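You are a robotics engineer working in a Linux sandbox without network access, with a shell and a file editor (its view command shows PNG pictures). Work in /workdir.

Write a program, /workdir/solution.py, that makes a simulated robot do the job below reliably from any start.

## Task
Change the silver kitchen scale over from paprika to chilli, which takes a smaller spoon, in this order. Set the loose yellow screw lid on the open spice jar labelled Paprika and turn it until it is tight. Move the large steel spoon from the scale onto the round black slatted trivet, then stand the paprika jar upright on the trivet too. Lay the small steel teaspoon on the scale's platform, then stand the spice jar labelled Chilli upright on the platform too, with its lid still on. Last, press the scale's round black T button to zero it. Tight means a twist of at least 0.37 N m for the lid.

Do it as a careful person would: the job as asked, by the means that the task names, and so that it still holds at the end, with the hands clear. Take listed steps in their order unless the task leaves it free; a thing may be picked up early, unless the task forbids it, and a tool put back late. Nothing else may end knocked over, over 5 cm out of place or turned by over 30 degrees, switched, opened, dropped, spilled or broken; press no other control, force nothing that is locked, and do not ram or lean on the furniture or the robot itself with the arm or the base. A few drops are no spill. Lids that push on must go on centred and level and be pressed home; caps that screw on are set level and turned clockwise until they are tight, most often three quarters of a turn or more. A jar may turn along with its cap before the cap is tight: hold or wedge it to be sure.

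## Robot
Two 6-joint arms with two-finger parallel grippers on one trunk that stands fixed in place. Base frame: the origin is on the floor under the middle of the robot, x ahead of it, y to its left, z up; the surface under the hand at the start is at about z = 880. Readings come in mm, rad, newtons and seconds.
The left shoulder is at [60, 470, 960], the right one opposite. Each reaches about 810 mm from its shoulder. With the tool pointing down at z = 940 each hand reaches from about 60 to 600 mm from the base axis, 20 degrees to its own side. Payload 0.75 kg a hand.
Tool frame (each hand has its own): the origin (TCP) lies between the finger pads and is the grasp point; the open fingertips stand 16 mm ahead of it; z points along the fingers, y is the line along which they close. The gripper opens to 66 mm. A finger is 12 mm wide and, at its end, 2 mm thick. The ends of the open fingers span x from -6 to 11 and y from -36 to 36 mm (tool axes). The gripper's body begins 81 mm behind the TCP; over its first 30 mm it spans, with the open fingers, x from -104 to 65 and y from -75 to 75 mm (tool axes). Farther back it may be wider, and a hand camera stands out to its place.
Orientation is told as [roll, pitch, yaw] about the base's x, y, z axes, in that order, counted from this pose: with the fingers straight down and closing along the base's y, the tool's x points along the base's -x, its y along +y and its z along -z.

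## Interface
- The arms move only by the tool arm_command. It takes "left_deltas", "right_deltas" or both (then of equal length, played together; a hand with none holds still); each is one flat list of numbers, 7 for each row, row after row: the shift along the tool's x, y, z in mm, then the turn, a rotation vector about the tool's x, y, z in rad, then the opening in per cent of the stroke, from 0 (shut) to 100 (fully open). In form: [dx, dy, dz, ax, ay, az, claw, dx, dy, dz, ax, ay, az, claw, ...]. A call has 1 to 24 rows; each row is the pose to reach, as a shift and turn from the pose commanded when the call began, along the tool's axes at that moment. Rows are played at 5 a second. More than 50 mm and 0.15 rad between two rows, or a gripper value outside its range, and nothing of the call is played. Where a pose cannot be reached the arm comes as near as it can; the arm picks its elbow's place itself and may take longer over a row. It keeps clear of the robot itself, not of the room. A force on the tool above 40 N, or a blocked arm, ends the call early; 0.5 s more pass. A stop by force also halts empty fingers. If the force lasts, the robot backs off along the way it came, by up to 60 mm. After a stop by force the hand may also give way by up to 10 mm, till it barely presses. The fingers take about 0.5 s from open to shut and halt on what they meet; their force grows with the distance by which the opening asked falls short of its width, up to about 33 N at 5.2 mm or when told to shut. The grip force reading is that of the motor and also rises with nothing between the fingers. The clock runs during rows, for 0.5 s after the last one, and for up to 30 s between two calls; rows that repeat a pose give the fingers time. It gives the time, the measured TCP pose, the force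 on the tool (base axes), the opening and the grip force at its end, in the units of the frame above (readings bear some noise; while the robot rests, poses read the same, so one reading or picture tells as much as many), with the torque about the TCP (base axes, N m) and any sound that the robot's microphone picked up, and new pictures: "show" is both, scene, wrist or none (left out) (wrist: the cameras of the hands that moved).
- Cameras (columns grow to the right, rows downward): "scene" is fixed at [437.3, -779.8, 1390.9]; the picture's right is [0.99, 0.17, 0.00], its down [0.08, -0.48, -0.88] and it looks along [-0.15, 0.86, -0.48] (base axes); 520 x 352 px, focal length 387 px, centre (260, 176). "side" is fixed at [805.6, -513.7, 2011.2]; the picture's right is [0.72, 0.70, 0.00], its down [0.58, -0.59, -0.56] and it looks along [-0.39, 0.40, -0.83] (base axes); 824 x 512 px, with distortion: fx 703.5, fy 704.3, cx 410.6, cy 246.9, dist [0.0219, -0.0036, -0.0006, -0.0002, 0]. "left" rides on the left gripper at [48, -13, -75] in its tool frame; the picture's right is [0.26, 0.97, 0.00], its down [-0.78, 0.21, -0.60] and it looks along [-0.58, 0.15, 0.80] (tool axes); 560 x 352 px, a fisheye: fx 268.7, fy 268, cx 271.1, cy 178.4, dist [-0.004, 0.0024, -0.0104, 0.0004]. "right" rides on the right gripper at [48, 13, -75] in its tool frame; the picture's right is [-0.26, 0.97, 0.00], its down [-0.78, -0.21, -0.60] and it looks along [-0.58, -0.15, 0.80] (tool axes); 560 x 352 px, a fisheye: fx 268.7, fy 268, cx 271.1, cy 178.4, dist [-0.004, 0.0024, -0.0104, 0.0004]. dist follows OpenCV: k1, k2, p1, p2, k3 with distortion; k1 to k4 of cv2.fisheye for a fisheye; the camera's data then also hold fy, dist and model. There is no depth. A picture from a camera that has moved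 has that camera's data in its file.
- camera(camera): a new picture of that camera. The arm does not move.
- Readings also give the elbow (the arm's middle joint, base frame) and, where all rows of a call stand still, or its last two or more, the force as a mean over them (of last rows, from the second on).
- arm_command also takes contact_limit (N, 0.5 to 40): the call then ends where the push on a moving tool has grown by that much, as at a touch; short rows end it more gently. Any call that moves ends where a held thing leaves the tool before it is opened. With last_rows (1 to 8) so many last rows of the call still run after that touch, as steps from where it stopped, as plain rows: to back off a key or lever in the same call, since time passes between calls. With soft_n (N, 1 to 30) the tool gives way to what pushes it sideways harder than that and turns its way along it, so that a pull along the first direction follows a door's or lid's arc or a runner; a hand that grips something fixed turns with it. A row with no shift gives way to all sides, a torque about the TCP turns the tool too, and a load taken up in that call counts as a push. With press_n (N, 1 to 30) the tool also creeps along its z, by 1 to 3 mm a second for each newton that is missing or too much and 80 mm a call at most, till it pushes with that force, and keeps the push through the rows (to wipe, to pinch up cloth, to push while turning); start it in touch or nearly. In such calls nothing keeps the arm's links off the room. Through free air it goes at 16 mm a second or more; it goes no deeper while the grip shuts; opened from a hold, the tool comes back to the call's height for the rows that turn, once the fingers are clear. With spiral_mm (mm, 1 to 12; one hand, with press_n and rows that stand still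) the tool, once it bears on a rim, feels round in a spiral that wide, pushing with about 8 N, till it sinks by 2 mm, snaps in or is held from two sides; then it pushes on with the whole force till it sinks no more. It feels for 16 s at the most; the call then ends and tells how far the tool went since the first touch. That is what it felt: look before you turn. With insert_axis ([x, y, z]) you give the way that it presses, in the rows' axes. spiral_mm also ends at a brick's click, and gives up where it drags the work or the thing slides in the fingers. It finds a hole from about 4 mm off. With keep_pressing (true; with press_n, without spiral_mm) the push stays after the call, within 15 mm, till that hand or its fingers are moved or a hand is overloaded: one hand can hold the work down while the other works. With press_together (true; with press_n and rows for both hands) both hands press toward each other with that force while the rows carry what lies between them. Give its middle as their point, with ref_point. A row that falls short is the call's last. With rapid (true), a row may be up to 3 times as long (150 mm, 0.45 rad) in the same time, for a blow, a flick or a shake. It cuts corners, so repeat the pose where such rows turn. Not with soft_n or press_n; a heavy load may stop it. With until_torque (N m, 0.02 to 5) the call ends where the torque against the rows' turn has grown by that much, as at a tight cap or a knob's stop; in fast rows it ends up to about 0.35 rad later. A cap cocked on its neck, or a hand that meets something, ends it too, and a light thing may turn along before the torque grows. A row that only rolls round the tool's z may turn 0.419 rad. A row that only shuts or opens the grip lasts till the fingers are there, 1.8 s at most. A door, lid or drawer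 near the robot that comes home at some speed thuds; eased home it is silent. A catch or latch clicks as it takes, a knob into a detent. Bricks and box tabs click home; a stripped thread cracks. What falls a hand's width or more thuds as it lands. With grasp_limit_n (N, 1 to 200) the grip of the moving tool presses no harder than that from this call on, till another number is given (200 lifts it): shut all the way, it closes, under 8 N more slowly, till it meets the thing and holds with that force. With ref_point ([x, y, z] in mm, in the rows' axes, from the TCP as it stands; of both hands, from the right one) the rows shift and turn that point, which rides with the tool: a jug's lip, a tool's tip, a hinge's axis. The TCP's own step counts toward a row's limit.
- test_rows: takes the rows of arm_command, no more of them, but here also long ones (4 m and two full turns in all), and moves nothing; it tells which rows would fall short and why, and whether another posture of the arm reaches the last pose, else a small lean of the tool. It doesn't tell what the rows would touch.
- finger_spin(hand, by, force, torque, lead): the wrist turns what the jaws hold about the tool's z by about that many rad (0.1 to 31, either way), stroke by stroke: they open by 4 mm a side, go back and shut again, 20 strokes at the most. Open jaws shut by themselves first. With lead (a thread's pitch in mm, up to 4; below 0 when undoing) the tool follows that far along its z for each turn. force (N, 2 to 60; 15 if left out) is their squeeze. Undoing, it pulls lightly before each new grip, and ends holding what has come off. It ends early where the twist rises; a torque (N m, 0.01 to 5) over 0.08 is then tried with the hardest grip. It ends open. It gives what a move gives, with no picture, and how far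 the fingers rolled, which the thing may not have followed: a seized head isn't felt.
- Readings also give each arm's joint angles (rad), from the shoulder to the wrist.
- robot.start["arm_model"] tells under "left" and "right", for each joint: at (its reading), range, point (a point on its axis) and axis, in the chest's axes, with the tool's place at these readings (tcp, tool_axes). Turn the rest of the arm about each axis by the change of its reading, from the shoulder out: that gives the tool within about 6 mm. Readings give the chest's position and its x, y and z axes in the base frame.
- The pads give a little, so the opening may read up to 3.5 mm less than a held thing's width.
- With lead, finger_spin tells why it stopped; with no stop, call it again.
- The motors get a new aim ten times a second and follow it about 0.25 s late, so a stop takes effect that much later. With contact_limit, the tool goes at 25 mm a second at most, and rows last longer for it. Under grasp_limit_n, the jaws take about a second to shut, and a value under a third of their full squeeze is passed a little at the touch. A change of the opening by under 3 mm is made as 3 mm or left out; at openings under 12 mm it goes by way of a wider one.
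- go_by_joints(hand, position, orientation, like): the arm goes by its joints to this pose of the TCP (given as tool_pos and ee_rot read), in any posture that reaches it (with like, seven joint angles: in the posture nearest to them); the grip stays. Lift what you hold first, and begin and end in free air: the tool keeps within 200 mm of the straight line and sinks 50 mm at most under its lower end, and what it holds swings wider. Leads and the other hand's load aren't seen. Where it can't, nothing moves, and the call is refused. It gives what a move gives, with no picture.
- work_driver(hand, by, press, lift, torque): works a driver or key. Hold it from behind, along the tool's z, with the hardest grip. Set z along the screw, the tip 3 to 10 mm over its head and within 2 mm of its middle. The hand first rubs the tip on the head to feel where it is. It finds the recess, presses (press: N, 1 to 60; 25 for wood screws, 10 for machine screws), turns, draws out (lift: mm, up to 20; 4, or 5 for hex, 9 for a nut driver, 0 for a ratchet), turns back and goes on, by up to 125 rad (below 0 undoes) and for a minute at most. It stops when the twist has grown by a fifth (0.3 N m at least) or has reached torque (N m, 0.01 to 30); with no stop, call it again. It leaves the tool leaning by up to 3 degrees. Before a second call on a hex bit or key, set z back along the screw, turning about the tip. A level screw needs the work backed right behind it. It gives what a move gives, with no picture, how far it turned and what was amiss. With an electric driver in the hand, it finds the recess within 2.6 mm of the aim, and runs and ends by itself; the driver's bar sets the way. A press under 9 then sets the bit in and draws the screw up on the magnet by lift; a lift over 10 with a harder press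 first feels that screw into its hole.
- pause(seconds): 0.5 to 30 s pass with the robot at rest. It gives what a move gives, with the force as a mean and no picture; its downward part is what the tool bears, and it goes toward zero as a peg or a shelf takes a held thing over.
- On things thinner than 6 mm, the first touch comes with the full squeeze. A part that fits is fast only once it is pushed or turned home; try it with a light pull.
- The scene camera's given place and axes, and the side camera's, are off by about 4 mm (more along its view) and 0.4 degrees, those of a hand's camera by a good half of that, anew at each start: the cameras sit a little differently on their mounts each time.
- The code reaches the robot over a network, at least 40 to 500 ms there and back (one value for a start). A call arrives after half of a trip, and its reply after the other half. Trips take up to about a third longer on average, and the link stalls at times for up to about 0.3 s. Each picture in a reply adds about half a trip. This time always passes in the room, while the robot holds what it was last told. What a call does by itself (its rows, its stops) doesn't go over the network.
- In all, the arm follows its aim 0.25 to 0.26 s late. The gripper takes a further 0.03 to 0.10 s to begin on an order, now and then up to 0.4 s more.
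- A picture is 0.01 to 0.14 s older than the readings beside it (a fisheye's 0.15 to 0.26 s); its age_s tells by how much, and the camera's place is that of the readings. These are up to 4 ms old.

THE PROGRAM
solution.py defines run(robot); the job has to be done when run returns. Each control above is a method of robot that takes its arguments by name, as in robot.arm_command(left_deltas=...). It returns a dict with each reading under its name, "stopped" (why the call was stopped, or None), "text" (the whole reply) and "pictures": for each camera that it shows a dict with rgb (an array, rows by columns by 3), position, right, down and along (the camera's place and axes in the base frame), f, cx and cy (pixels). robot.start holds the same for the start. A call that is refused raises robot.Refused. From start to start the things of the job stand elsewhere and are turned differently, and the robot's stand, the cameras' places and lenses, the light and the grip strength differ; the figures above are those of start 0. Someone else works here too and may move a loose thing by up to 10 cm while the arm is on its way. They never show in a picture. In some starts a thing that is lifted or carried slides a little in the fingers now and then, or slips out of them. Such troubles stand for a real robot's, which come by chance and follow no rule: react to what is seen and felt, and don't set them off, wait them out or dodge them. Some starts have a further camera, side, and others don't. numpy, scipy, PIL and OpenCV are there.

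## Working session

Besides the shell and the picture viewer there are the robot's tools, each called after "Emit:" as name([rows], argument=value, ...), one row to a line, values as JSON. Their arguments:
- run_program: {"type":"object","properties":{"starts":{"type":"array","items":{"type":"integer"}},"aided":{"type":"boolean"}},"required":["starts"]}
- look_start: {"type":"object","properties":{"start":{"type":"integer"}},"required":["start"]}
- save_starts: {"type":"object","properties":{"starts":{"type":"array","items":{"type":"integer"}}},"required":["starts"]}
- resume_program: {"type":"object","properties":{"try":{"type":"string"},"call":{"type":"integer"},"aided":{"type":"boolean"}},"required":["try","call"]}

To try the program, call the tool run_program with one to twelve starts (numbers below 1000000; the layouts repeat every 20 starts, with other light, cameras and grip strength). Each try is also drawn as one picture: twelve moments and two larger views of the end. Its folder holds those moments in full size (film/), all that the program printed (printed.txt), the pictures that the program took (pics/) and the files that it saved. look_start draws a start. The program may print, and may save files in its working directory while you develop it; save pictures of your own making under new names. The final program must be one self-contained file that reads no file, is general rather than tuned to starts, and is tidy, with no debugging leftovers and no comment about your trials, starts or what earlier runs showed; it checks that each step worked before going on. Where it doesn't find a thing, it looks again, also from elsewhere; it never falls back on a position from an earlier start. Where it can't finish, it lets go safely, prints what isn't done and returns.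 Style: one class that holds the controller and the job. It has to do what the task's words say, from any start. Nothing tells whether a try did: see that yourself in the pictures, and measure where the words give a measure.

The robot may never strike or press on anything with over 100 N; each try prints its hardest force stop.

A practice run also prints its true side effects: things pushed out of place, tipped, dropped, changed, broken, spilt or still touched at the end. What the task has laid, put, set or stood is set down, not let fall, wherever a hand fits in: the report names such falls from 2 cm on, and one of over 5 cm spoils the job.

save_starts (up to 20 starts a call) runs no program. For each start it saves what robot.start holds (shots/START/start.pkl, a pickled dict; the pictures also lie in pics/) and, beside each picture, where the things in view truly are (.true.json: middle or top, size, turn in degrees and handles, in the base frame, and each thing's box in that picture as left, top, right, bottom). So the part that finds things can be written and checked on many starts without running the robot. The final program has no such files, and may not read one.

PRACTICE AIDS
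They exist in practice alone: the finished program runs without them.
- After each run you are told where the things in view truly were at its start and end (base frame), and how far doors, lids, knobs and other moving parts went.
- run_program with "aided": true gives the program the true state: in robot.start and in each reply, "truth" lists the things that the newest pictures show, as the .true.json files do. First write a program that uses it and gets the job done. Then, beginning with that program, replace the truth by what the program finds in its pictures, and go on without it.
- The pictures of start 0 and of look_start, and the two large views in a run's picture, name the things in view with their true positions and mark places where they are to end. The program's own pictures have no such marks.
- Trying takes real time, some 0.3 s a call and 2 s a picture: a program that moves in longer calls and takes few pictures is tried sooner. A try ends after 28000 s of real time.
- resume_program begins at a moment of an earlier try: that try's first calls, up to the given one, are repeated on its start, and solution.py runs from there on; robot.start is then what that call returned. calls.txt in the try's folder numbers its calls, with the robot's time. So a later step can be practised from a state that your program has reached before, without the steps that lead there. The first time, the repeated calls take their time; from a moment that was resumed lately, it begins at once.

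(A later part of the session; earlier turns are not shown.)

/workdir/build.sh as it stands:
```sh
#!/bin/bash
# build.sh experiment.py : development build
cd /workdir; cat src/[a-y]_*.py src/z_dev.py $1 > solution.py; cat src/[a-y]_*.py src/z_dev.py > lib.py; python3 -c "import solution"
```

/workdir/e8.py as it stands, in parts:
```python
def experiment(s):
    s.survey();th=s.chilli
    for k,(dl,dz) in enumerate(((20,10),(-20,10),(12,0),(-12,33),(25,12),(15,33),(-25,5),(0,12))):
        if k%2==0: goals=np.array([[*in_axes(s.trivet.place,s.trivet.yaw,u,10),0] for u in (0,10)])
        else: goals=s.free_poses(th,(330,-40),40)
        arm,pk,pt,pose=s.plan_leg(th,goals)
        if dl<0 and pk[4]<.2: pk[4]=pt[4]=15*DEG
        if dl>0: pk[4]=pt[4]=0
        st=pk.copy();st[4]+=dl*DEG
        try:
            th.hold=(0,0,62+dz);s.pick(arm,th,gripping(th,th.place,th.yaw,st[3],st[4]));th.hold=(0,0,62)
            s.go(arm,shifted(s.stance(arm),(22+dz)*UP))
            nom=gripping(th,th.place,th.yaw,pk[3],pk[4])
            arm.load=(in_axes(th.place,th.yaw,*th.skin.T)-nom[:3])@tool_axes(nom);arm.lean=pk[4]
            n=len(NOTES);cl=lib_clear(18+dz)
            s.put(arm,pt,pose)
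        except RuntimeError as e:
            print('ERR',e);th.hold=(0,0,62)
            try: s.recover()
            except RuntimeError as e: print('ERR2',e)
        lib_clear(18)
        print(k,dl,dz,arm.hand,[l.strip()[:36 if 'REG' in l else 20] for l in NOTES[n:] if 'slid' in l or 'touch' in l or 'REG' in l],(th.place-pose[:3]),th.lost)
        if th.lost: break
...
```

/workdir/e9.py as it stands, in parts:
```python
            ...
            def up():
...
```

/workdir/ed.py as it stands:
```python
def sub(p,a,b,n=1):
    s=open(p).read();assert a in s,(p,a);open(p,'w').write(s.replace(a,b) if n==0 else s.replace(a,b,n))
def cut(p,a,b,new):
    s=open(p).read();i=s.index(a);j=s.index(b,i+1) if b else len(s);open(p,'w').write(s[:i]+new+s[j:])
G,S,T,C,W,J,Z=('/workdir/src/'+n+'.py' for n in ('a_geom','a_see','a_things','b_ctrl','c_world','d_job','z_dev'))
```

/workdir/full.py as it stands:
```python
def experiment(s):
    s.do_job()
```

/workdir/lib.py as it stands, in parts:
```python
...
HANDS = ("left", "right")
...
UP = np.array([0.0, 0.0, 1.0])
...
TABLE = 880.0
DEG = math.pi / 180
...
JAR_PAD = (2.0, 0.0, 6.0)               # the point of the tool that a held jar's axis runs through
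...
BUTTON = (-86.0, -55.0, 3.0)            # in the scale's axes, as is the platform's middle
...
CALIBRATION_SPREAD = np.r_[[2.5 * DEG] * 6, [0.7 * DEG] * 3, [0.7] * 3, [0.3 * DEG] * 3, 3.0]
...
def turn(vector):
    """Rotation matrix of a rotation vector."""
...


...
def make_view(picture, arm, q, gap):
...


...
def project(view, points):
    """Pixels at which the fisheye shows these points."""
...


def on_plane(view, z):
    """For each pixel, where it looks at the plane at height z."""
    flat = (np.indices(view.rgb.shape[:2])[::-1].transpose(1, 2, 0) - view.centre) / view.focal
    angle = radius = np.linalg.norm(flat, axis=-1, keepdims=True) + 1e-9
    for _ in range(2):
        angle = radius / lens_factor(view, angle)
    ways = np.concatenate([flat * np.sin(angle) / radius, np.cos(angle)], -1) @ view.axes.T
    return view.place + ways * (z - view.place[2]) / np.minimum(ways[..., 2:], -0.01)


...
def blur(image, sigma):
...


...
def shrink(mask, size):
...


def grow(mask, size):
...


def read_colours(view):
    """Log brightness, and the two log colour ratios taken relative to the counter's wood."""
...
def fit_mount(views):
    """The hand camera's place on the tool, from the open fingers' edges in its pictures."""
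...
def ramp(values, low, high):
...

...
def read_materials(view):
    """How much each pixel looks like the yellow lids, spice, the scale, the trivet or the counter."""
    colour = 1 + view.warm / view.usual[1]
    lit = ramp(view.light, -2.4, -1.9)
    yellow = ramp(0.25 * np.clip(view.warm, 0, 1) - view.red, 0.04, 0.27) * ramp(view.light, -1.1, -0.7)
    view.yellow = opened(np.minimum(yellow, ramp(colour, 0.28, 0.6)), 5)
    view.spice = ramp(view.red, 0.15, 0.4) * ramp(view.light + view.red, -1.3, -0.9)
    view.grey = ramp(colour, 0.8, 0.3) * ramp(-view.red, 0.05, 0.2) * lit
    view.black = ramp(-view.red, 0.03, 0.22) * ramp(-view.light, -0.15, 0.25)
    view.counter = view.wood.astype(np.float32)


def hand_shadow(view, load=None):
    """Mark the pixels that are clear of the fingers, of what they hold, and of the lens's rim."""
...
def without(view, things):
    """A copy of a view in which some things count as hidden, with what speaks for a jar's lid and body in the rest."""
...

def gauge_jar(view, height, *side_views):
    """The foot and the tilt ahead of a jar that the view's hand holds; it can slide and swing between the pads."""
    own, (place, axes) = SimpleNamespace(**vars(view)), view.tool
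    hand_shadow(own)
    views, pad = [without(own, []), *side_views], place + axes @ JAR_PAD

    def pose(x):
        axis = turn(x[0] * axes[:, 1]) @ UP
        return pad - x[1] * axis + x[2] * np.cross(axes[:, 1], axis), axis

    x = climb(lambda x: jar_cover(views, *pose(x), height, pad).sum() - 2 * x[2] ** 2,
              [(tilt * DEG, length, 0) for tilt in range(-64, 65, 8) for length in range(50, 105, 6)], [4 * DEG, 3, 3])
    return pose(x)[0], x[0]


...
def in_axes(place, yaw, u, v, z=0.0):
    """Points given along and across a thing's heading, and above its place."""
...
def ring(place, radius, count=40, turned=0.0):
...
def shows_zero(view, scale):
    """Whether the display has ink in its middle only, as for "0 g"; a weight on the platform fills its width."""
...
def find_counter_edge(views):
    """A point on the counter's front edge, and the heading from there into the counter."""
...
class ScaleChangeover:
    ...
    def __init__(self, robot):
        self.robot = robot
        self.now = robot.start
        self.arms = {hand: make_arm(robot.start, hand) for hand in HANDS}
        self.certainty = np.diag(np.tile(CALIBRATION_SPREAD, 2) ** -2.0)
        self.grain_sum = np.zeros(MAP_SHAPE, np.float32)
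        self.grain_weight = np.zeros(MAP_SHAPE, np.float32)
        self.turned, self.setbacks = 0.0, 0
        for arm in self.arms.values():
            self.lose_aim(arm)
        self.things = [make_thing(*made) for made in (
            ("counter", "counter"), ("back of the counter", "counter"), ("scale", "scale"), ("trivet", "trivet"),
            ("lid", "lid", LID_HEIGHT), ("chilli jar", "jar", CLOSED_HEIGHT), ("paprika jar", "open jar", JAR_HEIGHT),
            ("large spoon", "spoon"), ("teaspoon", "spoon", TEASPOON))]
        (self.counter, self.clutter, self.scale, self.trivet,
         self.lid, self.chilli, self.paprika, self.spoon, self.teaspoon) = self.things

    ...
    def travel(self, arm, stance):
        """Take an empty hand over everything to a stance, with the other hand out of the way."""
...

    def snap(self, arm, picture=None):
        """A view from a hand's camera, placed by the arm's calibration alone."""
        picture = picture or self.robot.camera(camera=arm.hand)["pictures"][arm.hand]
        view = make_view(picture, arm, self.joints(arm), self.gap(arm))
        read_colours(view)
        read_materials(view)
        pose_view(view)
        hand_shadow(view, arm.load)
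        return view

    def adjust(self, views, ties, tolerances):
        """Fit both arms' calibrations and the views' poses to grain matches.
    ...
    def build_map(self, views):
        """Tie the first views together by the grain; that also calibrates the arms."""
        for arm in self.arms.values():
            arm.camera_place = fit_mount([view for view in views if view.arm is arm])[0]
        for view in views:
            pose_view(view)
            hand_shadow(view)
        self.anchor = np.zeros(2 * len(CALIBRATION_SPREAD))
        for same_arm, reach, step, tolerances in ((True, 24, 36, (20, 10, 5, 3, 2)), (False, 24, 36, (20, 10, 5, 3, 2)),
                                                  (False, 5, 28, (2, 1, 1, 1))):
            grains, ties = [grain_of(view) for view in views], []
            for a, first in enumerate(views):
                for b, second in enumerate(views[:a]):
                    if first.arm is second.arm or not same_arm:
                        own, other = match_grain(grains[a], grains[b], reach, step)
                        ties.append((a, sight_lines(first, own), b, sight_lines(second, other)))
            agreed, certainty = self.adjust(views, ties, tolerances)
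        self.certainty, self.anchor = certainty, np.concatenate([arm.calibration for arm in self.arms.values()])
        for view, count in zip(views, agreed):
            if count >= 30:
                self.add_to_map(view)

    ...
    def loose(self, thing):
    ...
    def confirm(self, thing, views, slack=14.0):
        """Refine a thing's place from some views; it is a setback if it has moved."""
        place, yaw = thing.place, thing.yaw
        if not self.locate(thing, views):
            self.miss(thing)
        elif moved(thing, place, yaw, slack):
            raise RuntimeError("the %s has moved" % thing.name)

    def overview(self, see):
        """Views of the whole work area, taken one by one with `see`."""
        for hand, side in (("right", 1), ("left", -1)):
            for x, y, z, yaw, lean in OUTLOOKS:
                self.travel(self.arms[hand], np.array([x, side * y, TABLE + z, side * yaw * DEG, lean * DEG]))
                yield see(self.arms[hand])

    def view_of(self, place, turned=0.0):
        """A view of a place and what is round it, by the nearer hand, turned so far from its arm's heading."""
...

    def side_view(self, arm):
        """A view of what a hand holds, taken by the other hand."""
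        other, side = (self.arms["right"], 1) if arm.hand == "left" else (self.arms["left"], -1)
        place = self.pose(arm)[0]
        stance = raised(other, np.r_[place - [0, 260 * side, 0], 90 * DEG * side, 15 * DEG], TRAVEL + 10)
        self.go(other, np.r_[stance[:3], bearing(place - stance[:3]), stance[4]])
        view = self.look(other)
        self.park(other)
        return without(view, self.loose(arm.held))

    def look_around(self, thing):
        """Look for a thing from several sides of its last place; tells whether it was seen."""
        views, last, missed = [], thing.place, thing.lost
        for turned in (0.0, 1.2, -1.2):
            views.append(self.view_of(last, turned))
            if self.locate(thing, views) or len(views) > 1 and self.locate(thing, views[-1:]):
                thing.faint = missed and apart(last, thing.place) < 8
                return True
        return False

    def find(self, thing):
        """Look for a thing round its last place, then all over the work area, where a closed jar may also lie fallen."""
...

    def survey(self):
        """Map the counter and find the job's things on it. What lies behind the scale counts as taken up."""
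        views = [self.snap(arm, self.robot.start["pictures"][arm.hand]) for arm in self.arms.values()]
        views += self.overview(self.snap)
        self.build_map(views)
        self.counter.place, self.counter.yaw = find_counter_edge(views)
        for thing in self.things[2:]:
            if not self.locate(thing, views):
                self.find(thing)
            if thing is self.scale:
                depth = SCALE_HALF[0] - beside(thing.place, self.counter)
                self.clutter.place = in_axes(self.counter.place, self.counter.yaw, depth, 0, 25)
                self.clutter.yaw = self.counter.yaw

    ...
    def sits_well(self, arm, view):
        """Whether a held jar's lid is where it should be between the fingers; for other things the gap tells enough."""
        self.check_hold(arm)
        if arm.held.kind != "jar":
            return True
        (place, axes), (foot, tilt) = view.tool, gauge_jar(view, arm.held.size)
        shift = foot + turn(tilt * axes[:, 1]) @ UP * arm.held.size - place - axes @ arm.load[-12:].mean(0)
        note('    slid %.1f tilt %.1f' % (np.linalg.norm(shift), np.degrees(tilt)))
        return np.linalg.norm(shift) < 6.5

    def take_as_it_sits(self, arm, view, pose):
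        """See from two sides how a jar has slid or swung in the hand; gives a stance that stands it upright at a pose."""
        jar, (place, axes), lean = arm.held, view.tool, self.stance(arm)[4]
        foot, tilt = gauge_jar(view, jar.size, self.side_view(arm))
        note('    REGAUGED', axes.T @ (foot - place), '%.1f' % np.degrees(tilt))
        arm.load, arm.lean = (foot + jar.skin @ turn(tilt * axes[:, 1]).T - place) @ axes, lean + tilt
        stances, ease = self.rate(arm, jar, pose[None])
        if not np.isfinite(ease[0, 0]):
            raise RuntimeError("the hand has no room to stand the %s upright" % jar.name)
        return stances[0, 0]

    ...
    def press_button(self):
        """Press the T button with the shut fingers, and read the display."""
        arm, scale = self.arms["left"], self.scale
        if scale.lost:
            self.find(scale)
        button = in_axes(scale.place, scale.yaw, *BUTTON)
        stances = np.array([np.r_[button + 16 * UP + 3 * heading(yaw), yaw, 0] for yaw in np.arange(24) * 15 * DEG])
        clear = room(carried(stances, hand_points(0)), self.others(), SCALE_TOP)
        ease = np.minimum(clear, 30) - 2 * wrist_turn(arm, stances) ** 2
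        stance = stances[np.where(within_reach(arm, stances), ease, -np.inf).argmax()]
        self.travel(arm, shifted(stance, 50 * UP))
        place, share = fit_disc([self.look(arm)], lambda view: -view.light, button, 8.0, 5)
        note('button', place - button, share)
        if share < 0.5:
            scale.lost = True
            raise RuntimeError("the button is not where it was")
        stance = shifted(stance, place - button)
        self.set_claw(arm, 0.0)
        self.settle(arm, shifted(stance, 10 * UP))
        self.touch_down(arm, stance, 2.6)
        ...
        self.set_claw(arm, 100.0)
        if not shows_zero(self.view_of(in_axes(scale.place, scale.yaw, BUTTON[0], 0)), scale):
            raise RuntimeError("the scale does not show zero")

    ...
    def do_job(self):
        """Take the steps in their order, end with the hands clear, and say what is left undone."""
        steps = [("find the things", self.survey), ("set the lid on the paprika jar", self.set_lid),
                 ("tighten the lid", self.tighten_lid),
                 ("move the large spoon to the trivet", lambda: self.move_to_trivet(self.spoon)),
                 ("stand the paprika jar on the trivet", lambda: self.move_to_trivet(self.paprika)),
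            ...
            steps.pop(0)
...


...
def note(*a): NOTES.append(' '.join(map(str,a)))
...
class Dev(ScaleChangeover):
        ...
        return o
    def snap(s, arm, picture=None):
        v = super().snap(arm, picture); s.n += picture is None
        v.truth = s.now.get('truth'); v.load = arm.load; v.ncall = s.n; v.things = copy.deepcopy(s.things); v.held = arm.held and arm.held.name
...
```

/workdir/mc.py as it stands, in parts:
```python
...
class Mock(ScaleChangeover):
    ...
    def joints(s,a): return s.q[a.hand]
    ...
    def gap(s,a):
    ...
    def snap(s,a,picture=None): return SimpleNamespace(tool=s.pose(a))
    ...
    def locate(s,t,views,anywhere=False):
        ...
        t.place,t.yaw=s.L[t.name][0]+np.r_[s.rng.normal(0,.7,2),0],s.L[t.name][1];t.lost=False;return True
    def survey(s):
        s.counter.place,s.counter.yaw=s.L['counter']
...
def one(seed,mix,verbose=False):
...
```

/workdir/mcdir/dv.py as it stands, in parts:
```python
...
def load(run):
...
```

View /workdir/tmp/a.png

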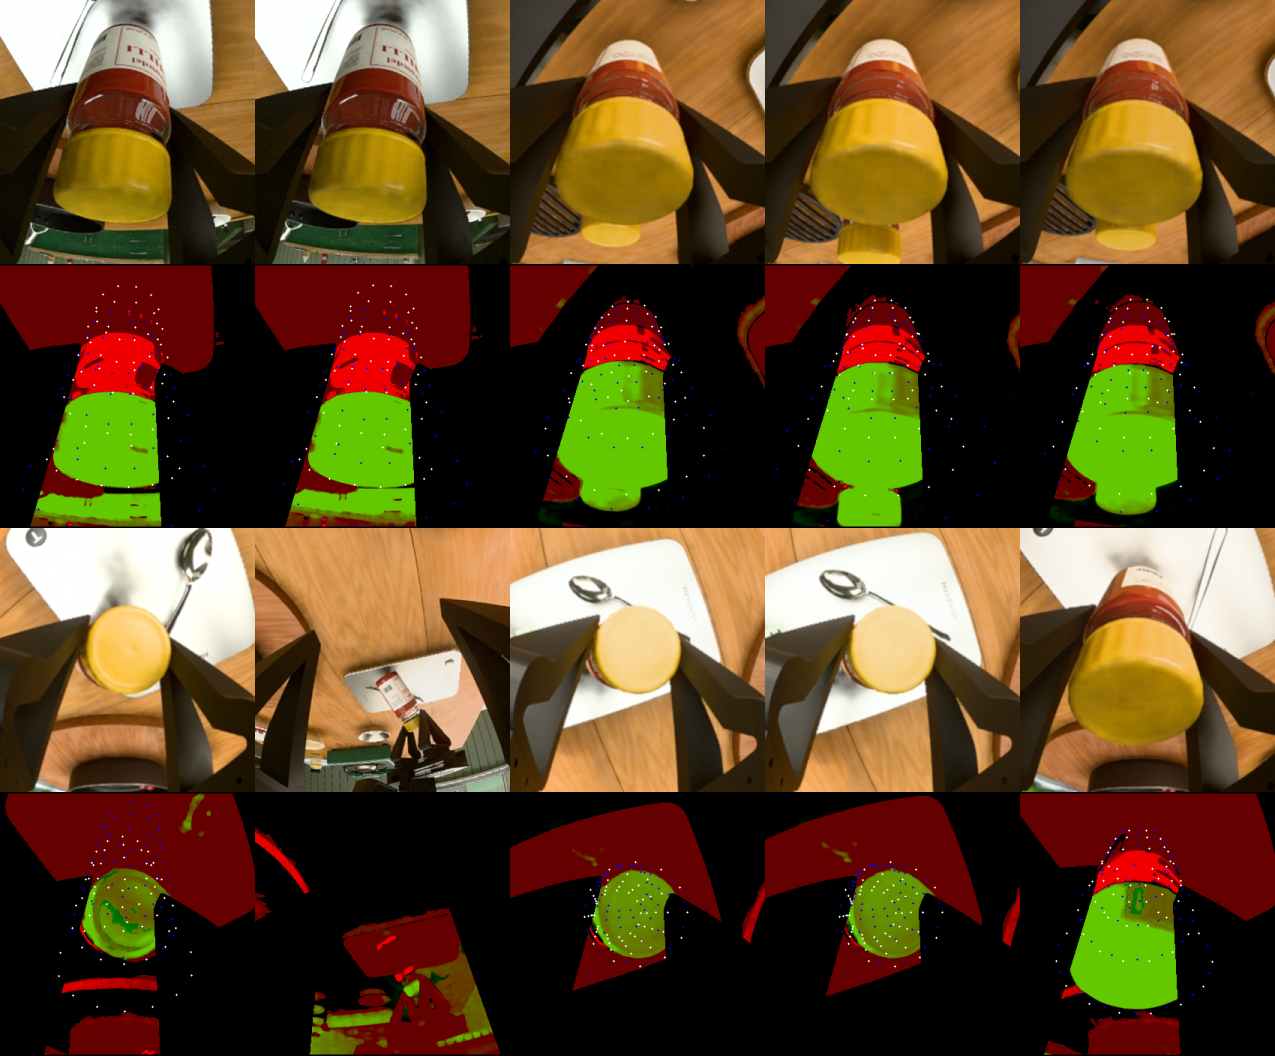

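```bash
cd /workdir && cat > t65.py <<'E'
from dv import *
for d in sorted(sum([glob.glob('runs/%s*'%p) for p in ('018','019','034')],[])):
    D=pickle.load(open(d+'/log.pkl','rb'));V=D['views'];L=[];G=[]
    for v in V[10:]:
        if not hasattr(v,'things'): break
        read_colours(v);read_materials(v);hand_shadow(v,v.load)
        m=np.zeros(v.clear.shape,np.uint8)
        for t in v.things[4:7]:
            if t.place is not None and t.kind in('jar','lid') and not t.lost:
                P=np.vstack([ring(t.place+(t.size-z)*UP,16,12) for z in (2,16)]) if v.held!=t.name else v.tool[0]+(v.load[-12:]*.8+.2*v.load[-12:].mean(0))@v.tool[1].T
                cv2.fillConvexPoly(m,cv2.convexHull(project(v,P).astype(np.int32)),1)
        a=(m>0)&(v.yellow>.7);b=~grow(m,25)&(v.yellow>.7)&(v.clear>0)
        if a.sum()>100: L.append(np.percentile(v.red[a],[3,50]))
        G.append(v.red[b][::20])
    G=np.concatenate(G);L=np.array(L)
    print(d[5:],'lid red: min3%% %.2f median %.2f..%.2f'%(L[:,0].min(),L[:,1].min(),L[:,1].max()),'other',np.round(np.percentile(G,[10,30,50,70,90])*100),'usual red %.2f'%v.usual[0])
E
python3 t65.py
```

```text
018_start213 lid red: min3% -0.33 median -0.30..-0.07 other [-93. -67. -55. -46. -23.] usual red 0.35
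018_start214 lid red: min3% -0.27 median -0.26..-0.07 other [-88. -69. -56. -41. -25.] usual red 0.40
018_start215 lid red: min3% -0.35 median -0.33..-0.06 other [-94. -86. -70. -57. -38.] usual red 0.35
018_start216 lid red: min3% -0.33 median -0.33..-0.08 other [-96. -63. -47. -42. -25.] usual red 0.32
018_start217 lid red: min3% -0.36 median -0.32..-0.07 other [-82. -61. -43. -35. -23.] usual red 0.33
018_start218 lid red: min3% -0.34 median -0.29..-0.08 other [-81. -68. -55. -39. -24.] usual red 0.37
018_start219 lid red: min3% -0.39 median -0.32..-0.02 other [-74. -59. -46. -28. -25.] usual red 0.38
019_start305 lid red: min3% -0.30 median -0.27..-0.09 other [-86. -76. -61. -49. -28.] usual red 0.40
019_start306 lid red: min3% -0.35 median -0.34..-0.06 other [-91. -68. -58. -44. -20.] usual red 0.36
019_start307 lid red: min3% -0.36 median -0.36..-0.03 other [-95. -62. -42. -39. -23.] usual red 0.37
019_start308 lid red: min3% -0.30 median -0.27..-0.08 other [-95. -74. -56. -42. -22.] usual red 0.42
019_start309 lid red: min3% -0.24 median -0.22..-0.03 other [-89. -61. -40. -38. -25.] usual red 0.33
019_start329 lid red: min3% -0.26 median -0.23..-0.02 other [-73. -59. -46. -34. -22.] usual red 0.36
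034_start505 lid red: min3% -0.32 median -0.29..-0.05 other [-82. -65. -57. -47. -24.] usual red 0.40
034_start508 lid red: min3% -0.30 median -0.24..-0.06 other [-100.  -86.  -66.  -49.  -26.] usual red 0.35
034_start512 lid red: min3% -0.35 median -0.33..-0.07 other [-94. -74. -57. -43. -25.] usual red 0.37
034_start513 lid red: min3% -0.23 median -0.18..-0.06 other [-104.  -68.  -57.  -45.  -24.] usual red 0.38
034_start514 lid red: min3% -0.39 median -0.36..-0.09 other [-108.  -94.  -66.  -42.  -24.] usual red 0.32
034_start515 lid red: min3% -0.26 median -0.23..-0.06 other [-95. -83. -62. -42. -27.] usual red 0.34
034_start516 lid red: min3% -0.23 median -0.23..-0.04 other [-87. -63. -44. -41. -29.] usual red 0.29
034_start517 lid red: min3% -0.30 median -0.27..-0.01 other [-69. -56. -43. -33. -24.] usual red 0.31
034_start518 lid red: min3% -0.35 median -0.32..-0.00 other [-76. -59. -52. -39. -24.] usual red 0.44
034_start519 lid red: min3% -0.28 median -0.27..-0.05 other [-86. -66. -56. -44. -23.] usual red 0.31
```

```bash
cd /workdir && python3 - <<'E'
from ed import *
sub(S,'''    lit = ramp(view.light, -2.4, -1.9)
''','''    lit, not_green = ramp(view.light, -2.4, -1.9), ramp(view.red + view.usual[0], -0.25, -0.12)
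''')
sub(S,"* ramp(view.light, -1.1, -0.7)\n","* ramp(view.light, -1.1, -0.7) * not_green\n")
sub(S,'''def gauge_jar(view, height, *side_views):
    """The foot and the tilt ahead of a jar that the view's hand holds; it can slide and swing between the pads."""
    own, (place, axes) = SimpleNamespace(**vars(view)), view.tool
    hand_shadow(own)
    views, pad = [without(own, []), *side_views], place + axes @ JAR_PAD
''','''def gauge_jar(views, height, others):
    """The foot and the tilt ahead of a jar that the first view's hand holds; it can slide and swing between the pads."""
    own, (place, axes) = SimpleNamespace(**vars(views[0])), views[0].tool
    hand_shadow(own)
    views, pad = [without(view, others) for view in (own, *views[1:])], place + axes @ JAR_PAD
''')
sub(W,"        return without(view, self.loose(arm.held))\n","        return view\n")
sub(W,"gauge_jar(view, arm.held.size)","gauge_jar([view], arm.held.size, self.loose(arm.held))")
sub(W,"gauge_jar(view, jar.size, self.side_view(arm))","gauge_jar([view, self.side_view(arm)], jar.size, self.loose(jar))")
E
./build.sh full.py; cat > t66.py <<'E'
from dv import *
import sys
for d in sorted(sum([glob.glob('runs/%s*'%p) for p in sys.argv[1:]],[])):
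    D=pickle.load(open(d+'/log.pkl','rb'));V=D['views'];out=[]
    def prep(v): read_colours(v);read_materials(v);hand_shadow(v,v.load);return v
    for i,v in enumerate(V):
        if getattr(v,'held',None) and 'jar' in v.held and v.load is not None:
            prep(v);th=[t for t in v.things if t.name==v.held][0];oth=[t for t in v.things[4:] if t is not th and t.place is not None]
            place,axes=v.tool;foot,tilt=gauge_jar([v],th.size,oth)
            sh=foot+turn(tilt*axes[:,1])@UP*th.size-place-axes@v.load[-12:].mean(0)
            o='%d:%.1f/%.0f'%(i,np.linalg.norm(sh),np.degrees(tilt))
            if i+1<len(V) and V[i+1].tag.startswith('side'):
                f,t=gauge_jar([v,prep(V[i+1])],th.size,oth);o+='(%.0f,%.0f)'%(np.degrees(t),np.linalg.norm(f-place-axes@JAR_PAD))
            out.append(o)
    print(d[5:],*out,flush=True)
E
export OMP_NUM_THREADS=1 OPENBLAS_NUM_THREADS=1; time (python3 t66.py 034 033 032 > tmp/o1.txt 2>&1 & python3 t66.py 018 019 024 015 > tmp/o2.txt 2>&1; wait); cat tmp/o1.txt tmp/o2.txt
```

```text
032_start401 25:6.2/3 26:6.1/5
032_start408
032_start410 25:1.5/5 26:0.7/3 43:2.3/3 44:2.4/4
032_start414 25:2.7/2 26:2.3/3 43:6.6/2(0,55) 45:1.0/2 46:0.2/0 63:1.1/0 64:1.6/-2
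033_start401 12:15.0/19(21,70) 14:0.8/-2 15:2.0/0 19:17.9/-25(-23,71) 21:0.5/-1 22:1.0/-2 26:8.9/11(12,61) 28:0.9/-1 29:1.8/-2 30:0.8/0 34:32.8/-14(-11,94) 36:0.8/-2 37:0.8/-2 41:18.3/24(26,73) 43:0.5/-3 44:1.2/-3 45:0.4/-2 49:33.3/14(16,95) 51:1.1/-2 52:1.0/-2 56:18.5/-27(-26,66) 58:0.9/-1 59:0.1/0 60:0.4/0 64:10.5/-2(0,72) 66:1.1/-2 67:0.8/-2
033_start407
033_start408 12:14.9/20(20,68) 14:0.2/0 15:0.3/0 19:14.8/-25(-16,71) 21:2.0/-3 22:2.4/-4 26:19.0/15(13,80) 28:0.8/-1 29:0.9/-1 33:33.2/-13(-11,95) 35:0.3/-2 36:0.2/-2 40:18.6/26(26,70) 42:1.6/-1 43:1.5/-1
034_start505 19:0.4/-1(1,62) 21:1.5/-1 22:1.8/-1(-1,63) 24:0.5/1(3,62) 26:0.8/-1 43:1.9/0 44:1.6/-1 52:0.7/1 53:0.7/1
034_start508 19:1.0/-1 20:1.4/1 41:0.7/-1 42:0.6/-2 50:1.1/1 51:2.2/1
034_start512 19:1.0/-1 20:1.7/0 37:0.5/0 38:0.4/-1 46:1.6/0 47:1.1/-1
034_start513 19:0.6/0 20:0.9/-1 37:1.3/0 38:0.6/-1 46:1.3/0 47:1.2/0
034_start514 19:1.2/0 20:1.0/0 37:1.6/0 38:1.6/-1 46:1.6/0(1,60) 48:0.3/-1(0,60) 50:0.8/-2(0,60) 52:1.7/-2
034_start515 19:1.5/0 20:1.2/0 33:0.7/0 34:0.6/-1 45:0.9/0 46:1.2/-1
034_start516 19:1.7/-1 20:1.9/0 37:15.4/4(1,79) 39:2.9/6 40:2.2/5 48:0.6/0 49:0.6/0
034_start517 19:1.1/-1 20:0.4/-1 48:2.0/-3 49:2.0/-2 57:1.3/0 58:0.9/-1
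034_start518
034_start519 19:13.8/-3(-1,77) 21:0.8/-1 22:0.6/-1 39:10.6/7(-1,75) 41:3.6/10 42:2.3/4 49:26.2/17(-34,91) 51:1.9/17 52:1.4/20
015_start160 22:1.3/0 52:2.1/-1 60:0.7/-2 64:0.8/0
015_start162 19:1.9/-1 36:0.2/0 44:0.6/0
015_start164 21:2.5/0 38:0.6/-1 46:1.8/0
015_start181 19:1.0/-1 36:1.0/-1 44:0.8/0
015_start183 21:1.5/0 38:1.9/0 46:1.9/2
015_start190 19:1.5/-1 36:1.3/0 44:1.4/1
015_start191 19:1.6/0 36:0.9/0 47:1.6/-2
015_start192 19:0.9/0 36:0.8/0 44:0.7/0
018_start213 19:1.1/0 36:1.0/0 44:2.0/-1
018_start214 27:10.8/1 44:4.4/0 52:0.7/0
018_start215 19:0.9/0 32:1.1/1 40:0.7/0
018_start216 19:1.0/0 36:1.9/-1 44:3.1/-3
018_start217 19:13.9/-8 36:1.8/-1 44:0.8/0
018_start218 20:5.2/1 37:4.4/2 45:0.6/0
018_start219 27:1.1/0 54:0.5/0 62:0.9/0
019_start305 19:1.3/-1 36:1.4/-2 44:2.1/-1
019_start306 19:1.1/0 36:17.1/-13
019_start307 20:0.6/-1 33:1.2/0 41:0.8/1
019_start308 19:1.4/0 36:0.3/-1 44:1.6/0
019_start309 19:2.4/-1 36:0.9/0 44:1.7/2
019_start329 19:1.6/-1 40:1.0/1 48:2.0/2
024_start405 19:1.1/-1 48:0.9/0 56:0.7/1
real	0m34.727s
user	0m47.377s
sys	0m1.714s
```

```bash
cd /workdir && python3 - <<'E'
from ed import *
sub(C,'''    def snap(self, arm, picture=None):
        """A view from a hand's camera, placed by the arm's calibration alone."""
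        picture = picture or self.robot.camera(camera=arm.hand)["pictures"][arm.hand]
        view = make_view(picture, arm, self.joints(arm), self.gap(arm))
''','''    def snap(self, arm):
        """A view from a hand's camera, placed by the arm's calibration alone."""
        view = make_view(self.robot.camera(camera=arm.hand)["pictures"][arm.hand], arm, self.joints(arm), self.gap(arm))
''')
sub(C,'''            arm.camera_place = fit_mount(''','''            arm.calibration = np.zeros(len(CALIBRATION_SPREAD))
            arm.camera_place = fit_mount(''')
sub(C,'''            agreed, certainty = self.adjust(views, ties, tolerances)
        self.certainty''','''            agreed, certainty = self.adjust(views, ties, tolerances)
        note('map', agreed)
        if (agreed < 30).sum() > 3:
            raise RuntimeError("the views of the counter do not fit together")
        self.certainty''')
sub(C,'''        self.turned, self.setbacks = 0.0, 0
''','''        self.anchor, self.first_views = np.zeros(2 * len(CALIBRATION_SPREAD)), []
        self.turned, self.setbacks = 0.0, 0
''')
sub(C,'''        self.anchor = np.zeros(2 * len(CALIBRATION_SPREAD))
''','')
sub(W,'''taken one by one with `see`."""''','''taken one by one with `see`; after setbacks the hands are turned differently."""''')
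sub(W,'''                self.travel(self.arms[hand], np.array([x, side * y, TABLE + z, side * yaw * DEG, lean * DEG]))
''','''                yaw = side * (yaw - 8 * self.setbacks) * DEG
                self.travel(self.arms[hand], np.array([x, side * y, TABLE + z, yaw, lean * DEG]))
''')
cut(W,'    def survey(self):','        for thing in self.things[2:]:','''    def map_counter(self):
        self.first_views = [*map(self.snap, self.arms.values()), *self.overview(self.snap)]
        self.build_map(self.first_views)
        self.counter.place, self.counter.yaw = find_counter_edge(self.first_views)

    def survey(self):
        """Find the job's things on the counter. What lies behind the scale counts as taken up."""
''')
sub(W,'''            if not self.locate(thing, views):
                self.find(thing)
            if thing is self.scale:''','''            if thing.place is None and not self.locate(thing, self.first_views):
                self.find(thing)
            if thing is self.scale:''')
sub(W,'''        for turned in (0.0, 1.2, -1.2):
            views.append(self.view_of(last, turned))
''','''        for view in self.views_around(last):
            views.append(view)
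''')
sub(W,'''    def side_view(self, arm):''','''    def views_around(self, place):
        """Views of a place from three sides, taken one by one."""
        return (self.view_of(place, turned + 0.4 * math.sin(self.setbacks)) for turned in (0.0, 1.2, -1.2))

    def side_view(self, arm):''')
sub(J,'''        if not shows_zero(self.view_of(in_axes(scale.place, scale.yaw, BUTTON[0], 0)), scale):''','''        if not any(shows_zero(view, scale) for view in self.views_around(in_axes(scale.place, scale.yaw, BUTTON[0], 0))):''')
sub(J,'''        steps = [("find the things", self.survey), ("set the lid on the paprika jar", self.set_lid),
                 ("tighten the lid", self.tighten_lid),
''','''        steps = [("map the counter", self.map_counter), ("find the things", self.survey),
                 ("set the lid on the paprika jar", self.set_lid), ("tighten the lid", self.tighten_lid),
''')
sub(Z,"def snap(s, arm, picture=None):\n        v = super().snap(arm, picture); s.n += picture is None","def snap(s, arm):\n        v = super().snap(arm); s.n += 1")
sub('mc.py',"    def survey(s):","    def map_counter(s): pass\n    def survey(s):")
for f in ('e8.py','e9.py'): sub(f,"s.survey()","s.map_counter();s.survey()")
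E
./build.sh full.py; grep -n "view_of" src/*.py; cat runs/*/printed.txt | grep "^setback" | sed 's/in row [0-9]*//' | sort | uniq -c | sort -rn | cut -c1-170; for f in $(grep -l "left the tool" runs/*/notes.txt); do echo $f $(grep -B40 "SETBACK.*left the tool" $f | grep "^LEG" | tail -1 | cut -c1-22); done
```

```text
src/c_world.py:72:    def view_of(self, place, turned=0.0):
src/c_world.py:84:        return (self.view_of(place, turned + 0.4 * math.sin(self.setbacks)) for turned in (0.0, 1.2, -1.2))
     11 setback: the large spoon has moved
     10 setback: the lid has moved
      8 setback: the paprika jar is nowhere to be seen
      8 setback: the paprika jar is not where it was
      8 setback: the large spoon is not where it was
      6 setback: the lid does not go onto the neck
      6 setback: no hand has room to move the large spoon
      4 setback: the chilli jar is nowhere to be seen
      3 setback: the teaspoon is not where it was
      3 setback: the right arm stopped short: stopped  (right hand): the held thing left the tool; the commanded pose is now the measured one
      3 setback: the large spoon is nowhere to be seen
      3 setback: the large spoon is not properly in the hand
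      2 setback: there is no way to carry the paprika jar
      2 setback: the teaspoon has moved
      2 setback: the right arm stopped short: stopped  (right hand): the force on the tool passed its limit at 42 N (the readings are from after the stop); the commanded 
      2 setback: the left arm stopped short: stopped  (left hand): the held thing left the tool; the commanded pose is now the measured one
      2 setback: the large spoon is not in the hand
      1 setback: the teaspoon is not properly in the hand
      1 setback: the right arm stopped short: stopped  (right hand): the force on the tool passed its limit at 45 N (the readings are from after the stop); the commanded 
      1 setback: the right arm stopped short: stopped  (right hand): the force on the tool passed its limit at 44 N (the readings are from after the stop); the commanded 
      1 setback: the right arm stopped short: stopped  (right hand): the force on the tool passed its limit at 41 N (the readings are from after the stop); the commanded 
      1 setback: the right arm stopped short: stopped  (right hand): the force on the tool passed its limit at 40 N (the readings are from after the stop); the commanded 
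      1 setback: the lid has not stayed on the jar
runs/010_start130/notes.txt LEG teaspoon left [286
runs/018_start219/notes.txt LEG large spoon right
runs/019_start329/notes.txt LEG large spoon right
runs/033_start408/notes.txt
runs/034_start508/notes.txt LEG large spoon right
runs/034_start519/notes.txt LEG teaspoon left [226
```

Emit:
save_starts(starts=[600,601,602,603,604,605,606,607,608,609,610,611,612,613,614,615,616,617,618,619])

```text
shots/600: start.pkl, pics/000_scene.true.json, pics/000_right.true.json, pics/000_left.true.json, pics/000_side.true.json
shots/601: start.pkl, pics/000_scene.true.json, pics/000_right.true.json, pics/000_left.true.json, pics/000_side.true.json
shots/602: start.pkl, pics/000_scene.true.json, pics/000_right.true.json, pics/000_left.true.json, pics/000_side.true.json
shots/603: start.pkl, pics/000_scene.true.json, pics/000_right.true.json, pics/000_left.true.json, pics/000_side.true.json
shots/604: start.pkl, pics/000_scene.true.json, pics/000_right.true.json, pics/000_left.true.json, pics/000_side.true.json
shots/605: start.pkl, pics/000_scene.true.json, pics/000_right.true.json, pics/000_left.true.json, pics/000_side.true.json
shots/606: start.pkl, pics/000_scene.true.json, pics/000_right.true.json, pics/000_left.true.json, pics/000_side.true.json
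shots/607: start.pkl, pics/000_scene.true.json, pics/000_right.true.json, pics/000_left.true.json, pics/000_side.true.json
shots/608: start.pkl, pics/000_scene.true.json, pics/000_right.true.json, pics/000_left.true.json, pics/000_side.true.json
shots/609: start.pkl, pics/000_scene.true.json, pics/000_right.true.json, pics/000_left.true.json, pics/000_side.true.json
shots/610: start.pkl, pics/000_scene.true.json, pics/000_right.true.json, pics/000_left.true.json, pics/000_side.true.json
shots/611: start.pkl, pics/000_scene.true.json, pics/000_right.true.json, pics/000_left.true.json, pics/000_side.true.json
shots/612: start.pkl, pics/000_scene.true.json, pics/000_right.true.json, pics/000_left.true.json, pics/000_side.true.json
shots/613: start.pkl, pics/000_scene.true.json, pics/000_right.true.json, pics/000_left.true.json, pics/000_side.true.json
shots/614: start.pkl, pics/000_scene.true.json, pics/000_right.true.json, pics/000_left.true.json, pics/000_side.true.json
shots/615: start.pkl, pics/000_scene.true.json, pics/000_right.true.json, pics/000_left.true.json, pics/000_side.true.json
shots/616: start.pkl, pics/000_scene.true.json, pics/000_right.true.json, pics/000_left.true.json, pics/000_side.true.json
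shots/617: start.pkl, pics/000_scene.true.json, pics/000_right.true.json, pics/000_left.true.json, pics/000_side.true.json
shots/618: start.pkl, pics/000_scene.true.json, pics/000_right.true.json, pics/000_left.true.json, pics/000_side.true.json
shots/619: start.pkl, pics/000_scene.true.json, pics/000_right.true.json, pics/000_left.true.json, pics/000_side.true.json
```

Emit:
save_starts(starts=[620,621,622,623,624,625,626,627,628,629,630,631,632,633,634,635,636,637,638,639])

```text
shots/620: start.pkl, pics/000_scene.true.json, pics/000_right.true.json, pics/000_left.true.json, pics/000_side.true.json
shots/621: start.pkl, pics/000_scene.true.json, pics/000_right.true.json, pics/000_left.true.json, pics/000_side.true.json
shots/622: start.pkl, pics/000_scene.true.json, pics/000_right.true.json, pics/000_left.true.json, pics/000_side.true.json
shots/623: start.pkl, pics/000_scene.true.json, pics/000_right.true.json, pics/000_left.true.json, pics/000_side.true.json
shots/624: start.pkl, pics/000_scene.true.json, pics/000_right.true.json, pics/000_left.true.json, pics/000_side.true.json
shots/625: start.pkl, pics/000_scene.true.json, pics/000_right.true.json, pics/000_left.true.json, pics/000_side.true.json
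shots/626: start.pkl, pics/000_scene.true.json, pics/000_right.true.json, pics/000_left.true.json, pics/000_side.true.json
shots/627: start.pkl, pics/000_scene.true.json, pics/000_right.true.json, pics/000_left.true.json, pics/000_side.true.json
shots/628: start.pkl, pics/000_scene.true.json, pics/000_right.true.json, pics/000_left.true.json, pics/000_side.true.json
shots/629: start.pkl, pics/000_scene.true.json, pics/000_right.true.json, pics/000_left.true.json, pics/000_side.true.json
shots/630: start.pkl, pics/000_scene.true.json, pics/000_right.true.json, pics/000_left.true.json, pics/000_side.true.json
shots/631: start.pkl, pics/000_scene.true.json, pics/000_right.true.json, pics/000_left.true.json, pics/000_side.true.json
shots/632: start.pkl, pics/000_scene.true.json, pics/000_right.true.json, pics/000_left.true.json, pics/000_side.true.json
shots/633: start.pkl, pics/000_scene.true.json, pics/000_right.true.json, pics/000_left.true.json, pics/000_side.true.json
shots/634: start.pkl, pics/000_scene.true.json, pics/000_right.true.json, pics/000_left.true.json, pics/000_side.true.json
shots/635: start.pkl, pics/000_scene.true.json, pics/000_right.true.json, pics/000_left.true.json, pics/000_side.true.json
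shots/636: start.pkl, pics/000_scene.true.json, pics/000_right.true.json, pics/000_left.true.json, pics/000_side.true.json
shots/637: start.pkl, pics/000_scene.true.json, pics/000_right.true.json, pics/000_left.true.json, pics/000_side.true.json
shots/638: start.pkl, pics/000_scene.true.json, pics/000_right.true.json, pics/000_left.true.json, pics/000_side.true.json
shots/639: start.pkl, pics/000_scene.true.json, pics/000_right.true.json, pics/000_left.true.json, pics/000_side.true.json
```

Emit:
save_starts(starts=[640,641,642,643,644,645,646,647,648,649,650,651,652,653,654,655,656,657,658,659])

```text
shots/640: start.pkl, pics/000_scene.true.json, pics/000_right.true.json, pics/000_left.true.json, pics/000_side.true.json
shots/641: start.pkl, pics/000_scene.true.json, pics/000_right.true.json, pics/000_left.true.json, pics/000_side.true.json
shots/642: start.pkl, pics/000_scene.true.json, pics/000_right.true.json, pics/000_left.true.json, pics/000_side.true.json
shots/643: start.pkl, pics/000_scene.true.json, pics/000_right.true.json, pics/000_left.true.json, pics/000_side.true.json
shots/644: start.pkl, pics/000_scene.true.json, pics/000_right.true.json, pics/000_left.true.json, pics/000_side.true.json
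shots/645: start.pkl, pics/000_scene.true.json, pics/000_right.true.json, pics/000_left.true.json, pics/000_side.true.json
shots/646: start.pkl, pics/000_scene.true.json, pics/000_right.true.json, pics/000_left.true.json, pics/000_side.true.json
shots/647: start.pkl, pics/000_scene.true.json, pics/000_right.true.json, pics/000_left.true.json, pics/000_side.true.json
shots/648: start.pkl, pics/000_scene.true.json, pics/000_right.true.json, pics/000_left.true.json, pics/000_side.true.json
shots/649: start.pkl, pics/000_scene.true.json, pics/000_right.true.json, pics/000_left.true.json, pics/000_side.true.json
shots/650: start.pkl, pics/000_scene.true.json, pics/000_right.true.json, pics/000_left.true.json, pics/000_side.true.json
shots/651: start.pkl, pics/000_scene.true.json, pics/000_right.true.json, pics/000_left.true.json, pics/000_side.true.json
shots/652: start.pkl, pics/000_scene.true.json, pics/000_right.true.json, pics/000_left.true.json, pics/000_side.true.json
shots/653: start.pkl, pics/000_scene.true.json, pics/000_right.true.json, pics/000_left.true.json, pics/000_side.true.json
shots/654: start.pkl, pics/000_scene.true.json, pics/000_right.true.json, pics/000_left.true.json, pics/000_side.true.json
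shots/655: start.pkl, pics/000_scene.true.json, pics/000_right.true.json, pics/000_left.true.json, pics/000_side.true.json
shots/656: start.pkl, pics/000_scene.true.json, pics/000_right.true.json, pics/000_left.true.json, pics/000_side.true.json
shots/657: start.pkl, pics/000_scene.true.json, pics/000_right.true.json, pics/000_left.true.json, pics/000_side.true.json
shots/658: start.pkl, pics/000_scene.true.json, pics/000_right.true.json, pics/000_left.true.json, pics/000_side.true.json
shots/659: start.pkl, pics/000_scene.true.json, pics/000_right.true.json, pics/000_left.true.json, pics/000_side.true.json
```

Emit:
save_starts(starts=[660,661,662,663,664,665,666,667,668,669,670,671,672,673,674,675,676,677,678,679])

```text
shots/660: start.pkl, pics/000_scene.true.json, pics/000_right.true.json, pics/000_left.true.json, pics/000_side.true.json
shots/661: start.pkl, pics/000_scene.true.json, pics/000_right.true.json, pics/000_left.true.json, pics/000_side.true.json
shots/662: start.pkl, pics/000_scene.true.json, pics/000_right.true.json, pics/000_left.true.json, pics/000_side.true.json
shots/663: start.pkl, pics/000_scene.true.json, pics/000_right.true.json, pics/000_left.true.json, pics/000_side.true.json
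shots/664: start.pkl, pics/000_scene.true.json, pics/000_right.true.json, pics/000_left.true.json, pics/000_side.true.json
shots/665: start.pkl, pics/000_scene.true.json, pics/000_right.true.json, pics/000_left.true.json, pics/000_side.true.json
shots/666: start.pkl, pics/000_scene.true.json, pics/000_right.true.json, pics/000_left.true.json, pics/000_side.true.json
shots/667: start.pkl, pics/000_scene.true.json, pics/000_right.true.json, pics/000_left.true.json, pics/000_side.true.json
shots/668: start.pkl, pics/000_scene.true.json, pics/000_right.true.json, pics/000_left.true.json, pics/000_side.true.json
shots/669: start.pkl, pics/000_scene.true.json, pics/000_right.true.json, pics/000_left.true.json, pics/000_side.true.json
shots/670: start.pkl, pics/000_scene.true.json, pics/000_right.true.json, pics/000_left.true.json, pics/000_side.true.json
shots/671: start.pkl, pics/000_scene.true.json, pics/000_right.true.json, pics/000_left.true.json, pics/000_side.true.json
shots/672: start.pkl, pics/000_scene.true.json, pics/000_right.true.json, pics/000_left.true.json, pics/000_side.true.json
shots/673: start.pkl, pics/000_scene.true.json, pics/000_right.true.json, pics/000_left.true.json, pics/000_side.true.json
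shots/674: start.pkl, pics/000_scene.true.json, pics/000_right.true.json, pics/000_left.true.json, pics/000_side.true.json
shots/675: start.pkl, pics/000_scene.true.json, pics/000_right.true.json, pics/000_left.true.json, pics/000_side.true.json
shots/676: start.pkl, pics/000_scene.true.json, pics/000_right.true.json, pics/000_left.true.json, pics/000_side.true.json
shots/677: start.pkl, pics/000_scene.true.json, pics/000_right.true.json, pics/000_left.true.json, pics/000_side.true.json
shots/678: start.pkl, pics/000_scene.true.json, pics/000_right.true.json, pics/000_left.true.json, pics/000_side.true.json
shots/679: start.pkl, pics/000_scene.true.json, pics/000_right.true.json, pics/000_left.true.json, pics/000_side.true.json
```

Emit:
save_starts(starts=[680,681,682,683,684,685,686,687,688,689,690,691,692,693,694,695,696,697,698,699])

```text
shots/680: start.pkl, pics/000_scene.true.json, pics/000_right.true.json, pics/000_left.true.json, pics/000_side.true.json
shots/681: start.pkl, pics/000_scene.true.json, pics/000_right.true.json, pics/000_left.true.json, pics/000_side.true.json
shots/682: start.pkl, pics/000_scene.true.json, pics/000_right.true.json, pics/000_left.true.json, pics/000_side.true.json
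shots/683: start.pkl, pics/000_scene.true.json, pics/000_right.true.json, pics/000_left.true.json, pics/000_side.true.json
shots/684: start.pkl, pics/000_scene.true.json, pics/000_right.true.json, pics/000_left.true.json, pics/000_side.true.json
shots/685: start.pkl, pics/000_scene.true.json, pics/000_right.true.json, pics/000_left.true.json, pics/000_side.true.json
shots/686: start.pkl, pics/000_scene.true.json, pics/000_right.true.json, pics/000_left.true.json, pics/000_side.true.json
shots/687: start.pkl, pics/000_scene.true.json, pics/000_right.true.json, pics/000_left.true.json, pics/000_side.true.json
shots/688: start.pkl, pics/000_scene.true.json, pics/000_right.true.json, pics/000_left.true.json, pics/000_side.true.json
shots/689: start.pkl, pics/000_scene.true.json, pics/000_right.true.json, pics/000_left.true.json, pics/000_side.true.json
shots/690: start.pkl, pics/000_scene.true.json, pics/000_right.true.json, pics/000_left.true.json, pics/000_side.true.json
shots/691: start.pkl, pics/000_scene.true.json, pics/000_right.true.json, pics/000_left.true.json, pics/000_side.true.json
shots/692: start.pkl, pics/000_scene.true.json, pics/000_right.true.json, pics/000_left.true.json, pics/000_side.true.json
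shots/693: start.pkl, pics/000_scene.true.json, pics/000_right.true.json, pics/000_left.true.json, pics/000_side.true.json
shots/694: start.pkl, pics/000_scene.true.json, pics/000_right.true.json, pics/000_left.true.json, pics/000_side.true.json
shots/695: start.pkl, pics/000_scene.true.json, pics/000_right.true.json, pics/000_left.true.json, pics/000_side.true.json
shots/696: start.pkl, pics/000_scene.true.json, pics/000_right.true.json, pics/000_left.true.json, pics/000_side.true.json
shots/697: start.pkl, pics/000_scene.true.json, pics/000_right.true.json, pics/000_left.true.json, pics/000_side.true.json
shots/698: start.pkl, pics/000_scene.true.json, pics/000_right.true.json, pics/000_left.true.json, pics/000_side.true.json
shots/699: start.pkl, pics/000_scene.true.json, pics/000_right.true.json, pics/000_left.true.json, pics/000_side.true.json
```

```bash
cd /workdir && cat > t67.py <<'E'
from dv import *
rows=[]
def stats(rgb):
    v=SimpleNamespace(rgb=rgb);read_colours(v);m=shrink(v.wood,7);g=np.log(rgb[...,1].astype(np.float32)+4)
    noise=np.median(abs(g-blur(g,.8))[m])*1000;band=np.median(abs(blur(g,1.2)-blur(g,3.5))[m])*1000
    gr=np.hypot(*np.gradient(rgb[...,0].astype(np.float32)));sharp=np.percentile(gr,99.7)/np.median(rgb[...,0][m])*100
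    return [v.usual[0]*100,v.usual[1]*100,v.usual[2]*100,noise,band,sharp,(rgb[...,0][m]>250).mean()*100]
for n in range(600,700):
    S=pickle.load(open(f'shots/{n}/start.pkl','rb'));rows.append([stats(S['pictures'][h]['rgb']) for h in HANDS])
R=np.array(rows);old=[]
for d in glob.glob('runs/034*')+glob.glob('runs/01[589]*'):
    try: S=pickle.load(open(d+'/log.pkl','rb'))['start'];old.append([stats(S['pictures'][h]['rgb']) for h in HANDS])
    except Exception: pass
O=np.array(old)
for k,name in enumerate(('red','warm','light','noise','band','sharp','sat')):
    for j,h in enumerate(HANDS):
        o=np.argsort(R[:,j,k]);print(name,h,'low',*['%d:%.1f'%(600+i,R[i,j,k]) for i in o[:3]],'high',*['%d:%.1f'%(600+i,R[i,j,k]) for i in o[-3:]],'| run so far %.1f..%.1f'%(O[:,j,k].min(),O[:,j,k].max()))
E
python3 t67.py
```

```text
red left low 692:27.3 641:28.3 698:28.9 high 671:42.9 667:43.0 619:43.7 | run so far 29.3..41.5
red right low 628:26.7 665:27.2 601:28.4 high 634:42.8 667:44.3 684:45.9 | run so far 30.0..42.0
warm left low 692:37.5 614:43.0 664:46.8 high 696:72.4 682:74.8 656:81.7 | run so far 43.6..68.7
warm right low 628:43.5 664:44.9 692:45.9 high 693:73.3 682:73.7 687:73.8 | run so far 47.2..70.1
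light left low 696:466.0 678:469.0 603:469.2 high 698:517.0 644:524.9 641:525.7 | run so far 472.4..523.7
light right low 687:471.2 650:474.6 607:475.8 high 654:517.2 688:518.0 644:520.5 | run so far 477.7..523.0
noise left low 631:3.5 626:3.8 641:3.8 high 670:10.3 682:10.4 687:10.7 | run so far 3.2..8.9
noise right low 644:3.4 697:3.6 641:3.8 high 663:9.3 673:9.4 637:9.4 | run so far 4.2..9.6
band left low 680:9.3 641:9.6 626:10.1 high 610:15.7 650:15.8 673:16.0 | run so far 8.0..15.5
band right low 680:10.2 679:11.0 688:11.3 high 632:15.9 638:16.0 678:16.3 | run so far 8.9..16.2
sharp left low 667:25.3 669:25.7 631:26.5 high 603:50.6 670:50.7 610:51.6 | run so far 25.3..47.0
sharp right low 664:27.8 641:27.8 652:28.4 high 678:50.7 663:52.3 696:52.6 | run so far 27.8..55.3
sat left low 600:0.0 601:0.0 603:0.0 high 674:57.6 641:80.7 644:81.7 | run so far 0.0..97.1
sat right low 600:0.0 601:0.0 603:0.0 high 697:46.1 654:58.5 644:68.8 | run so far 0.0..91.6
```

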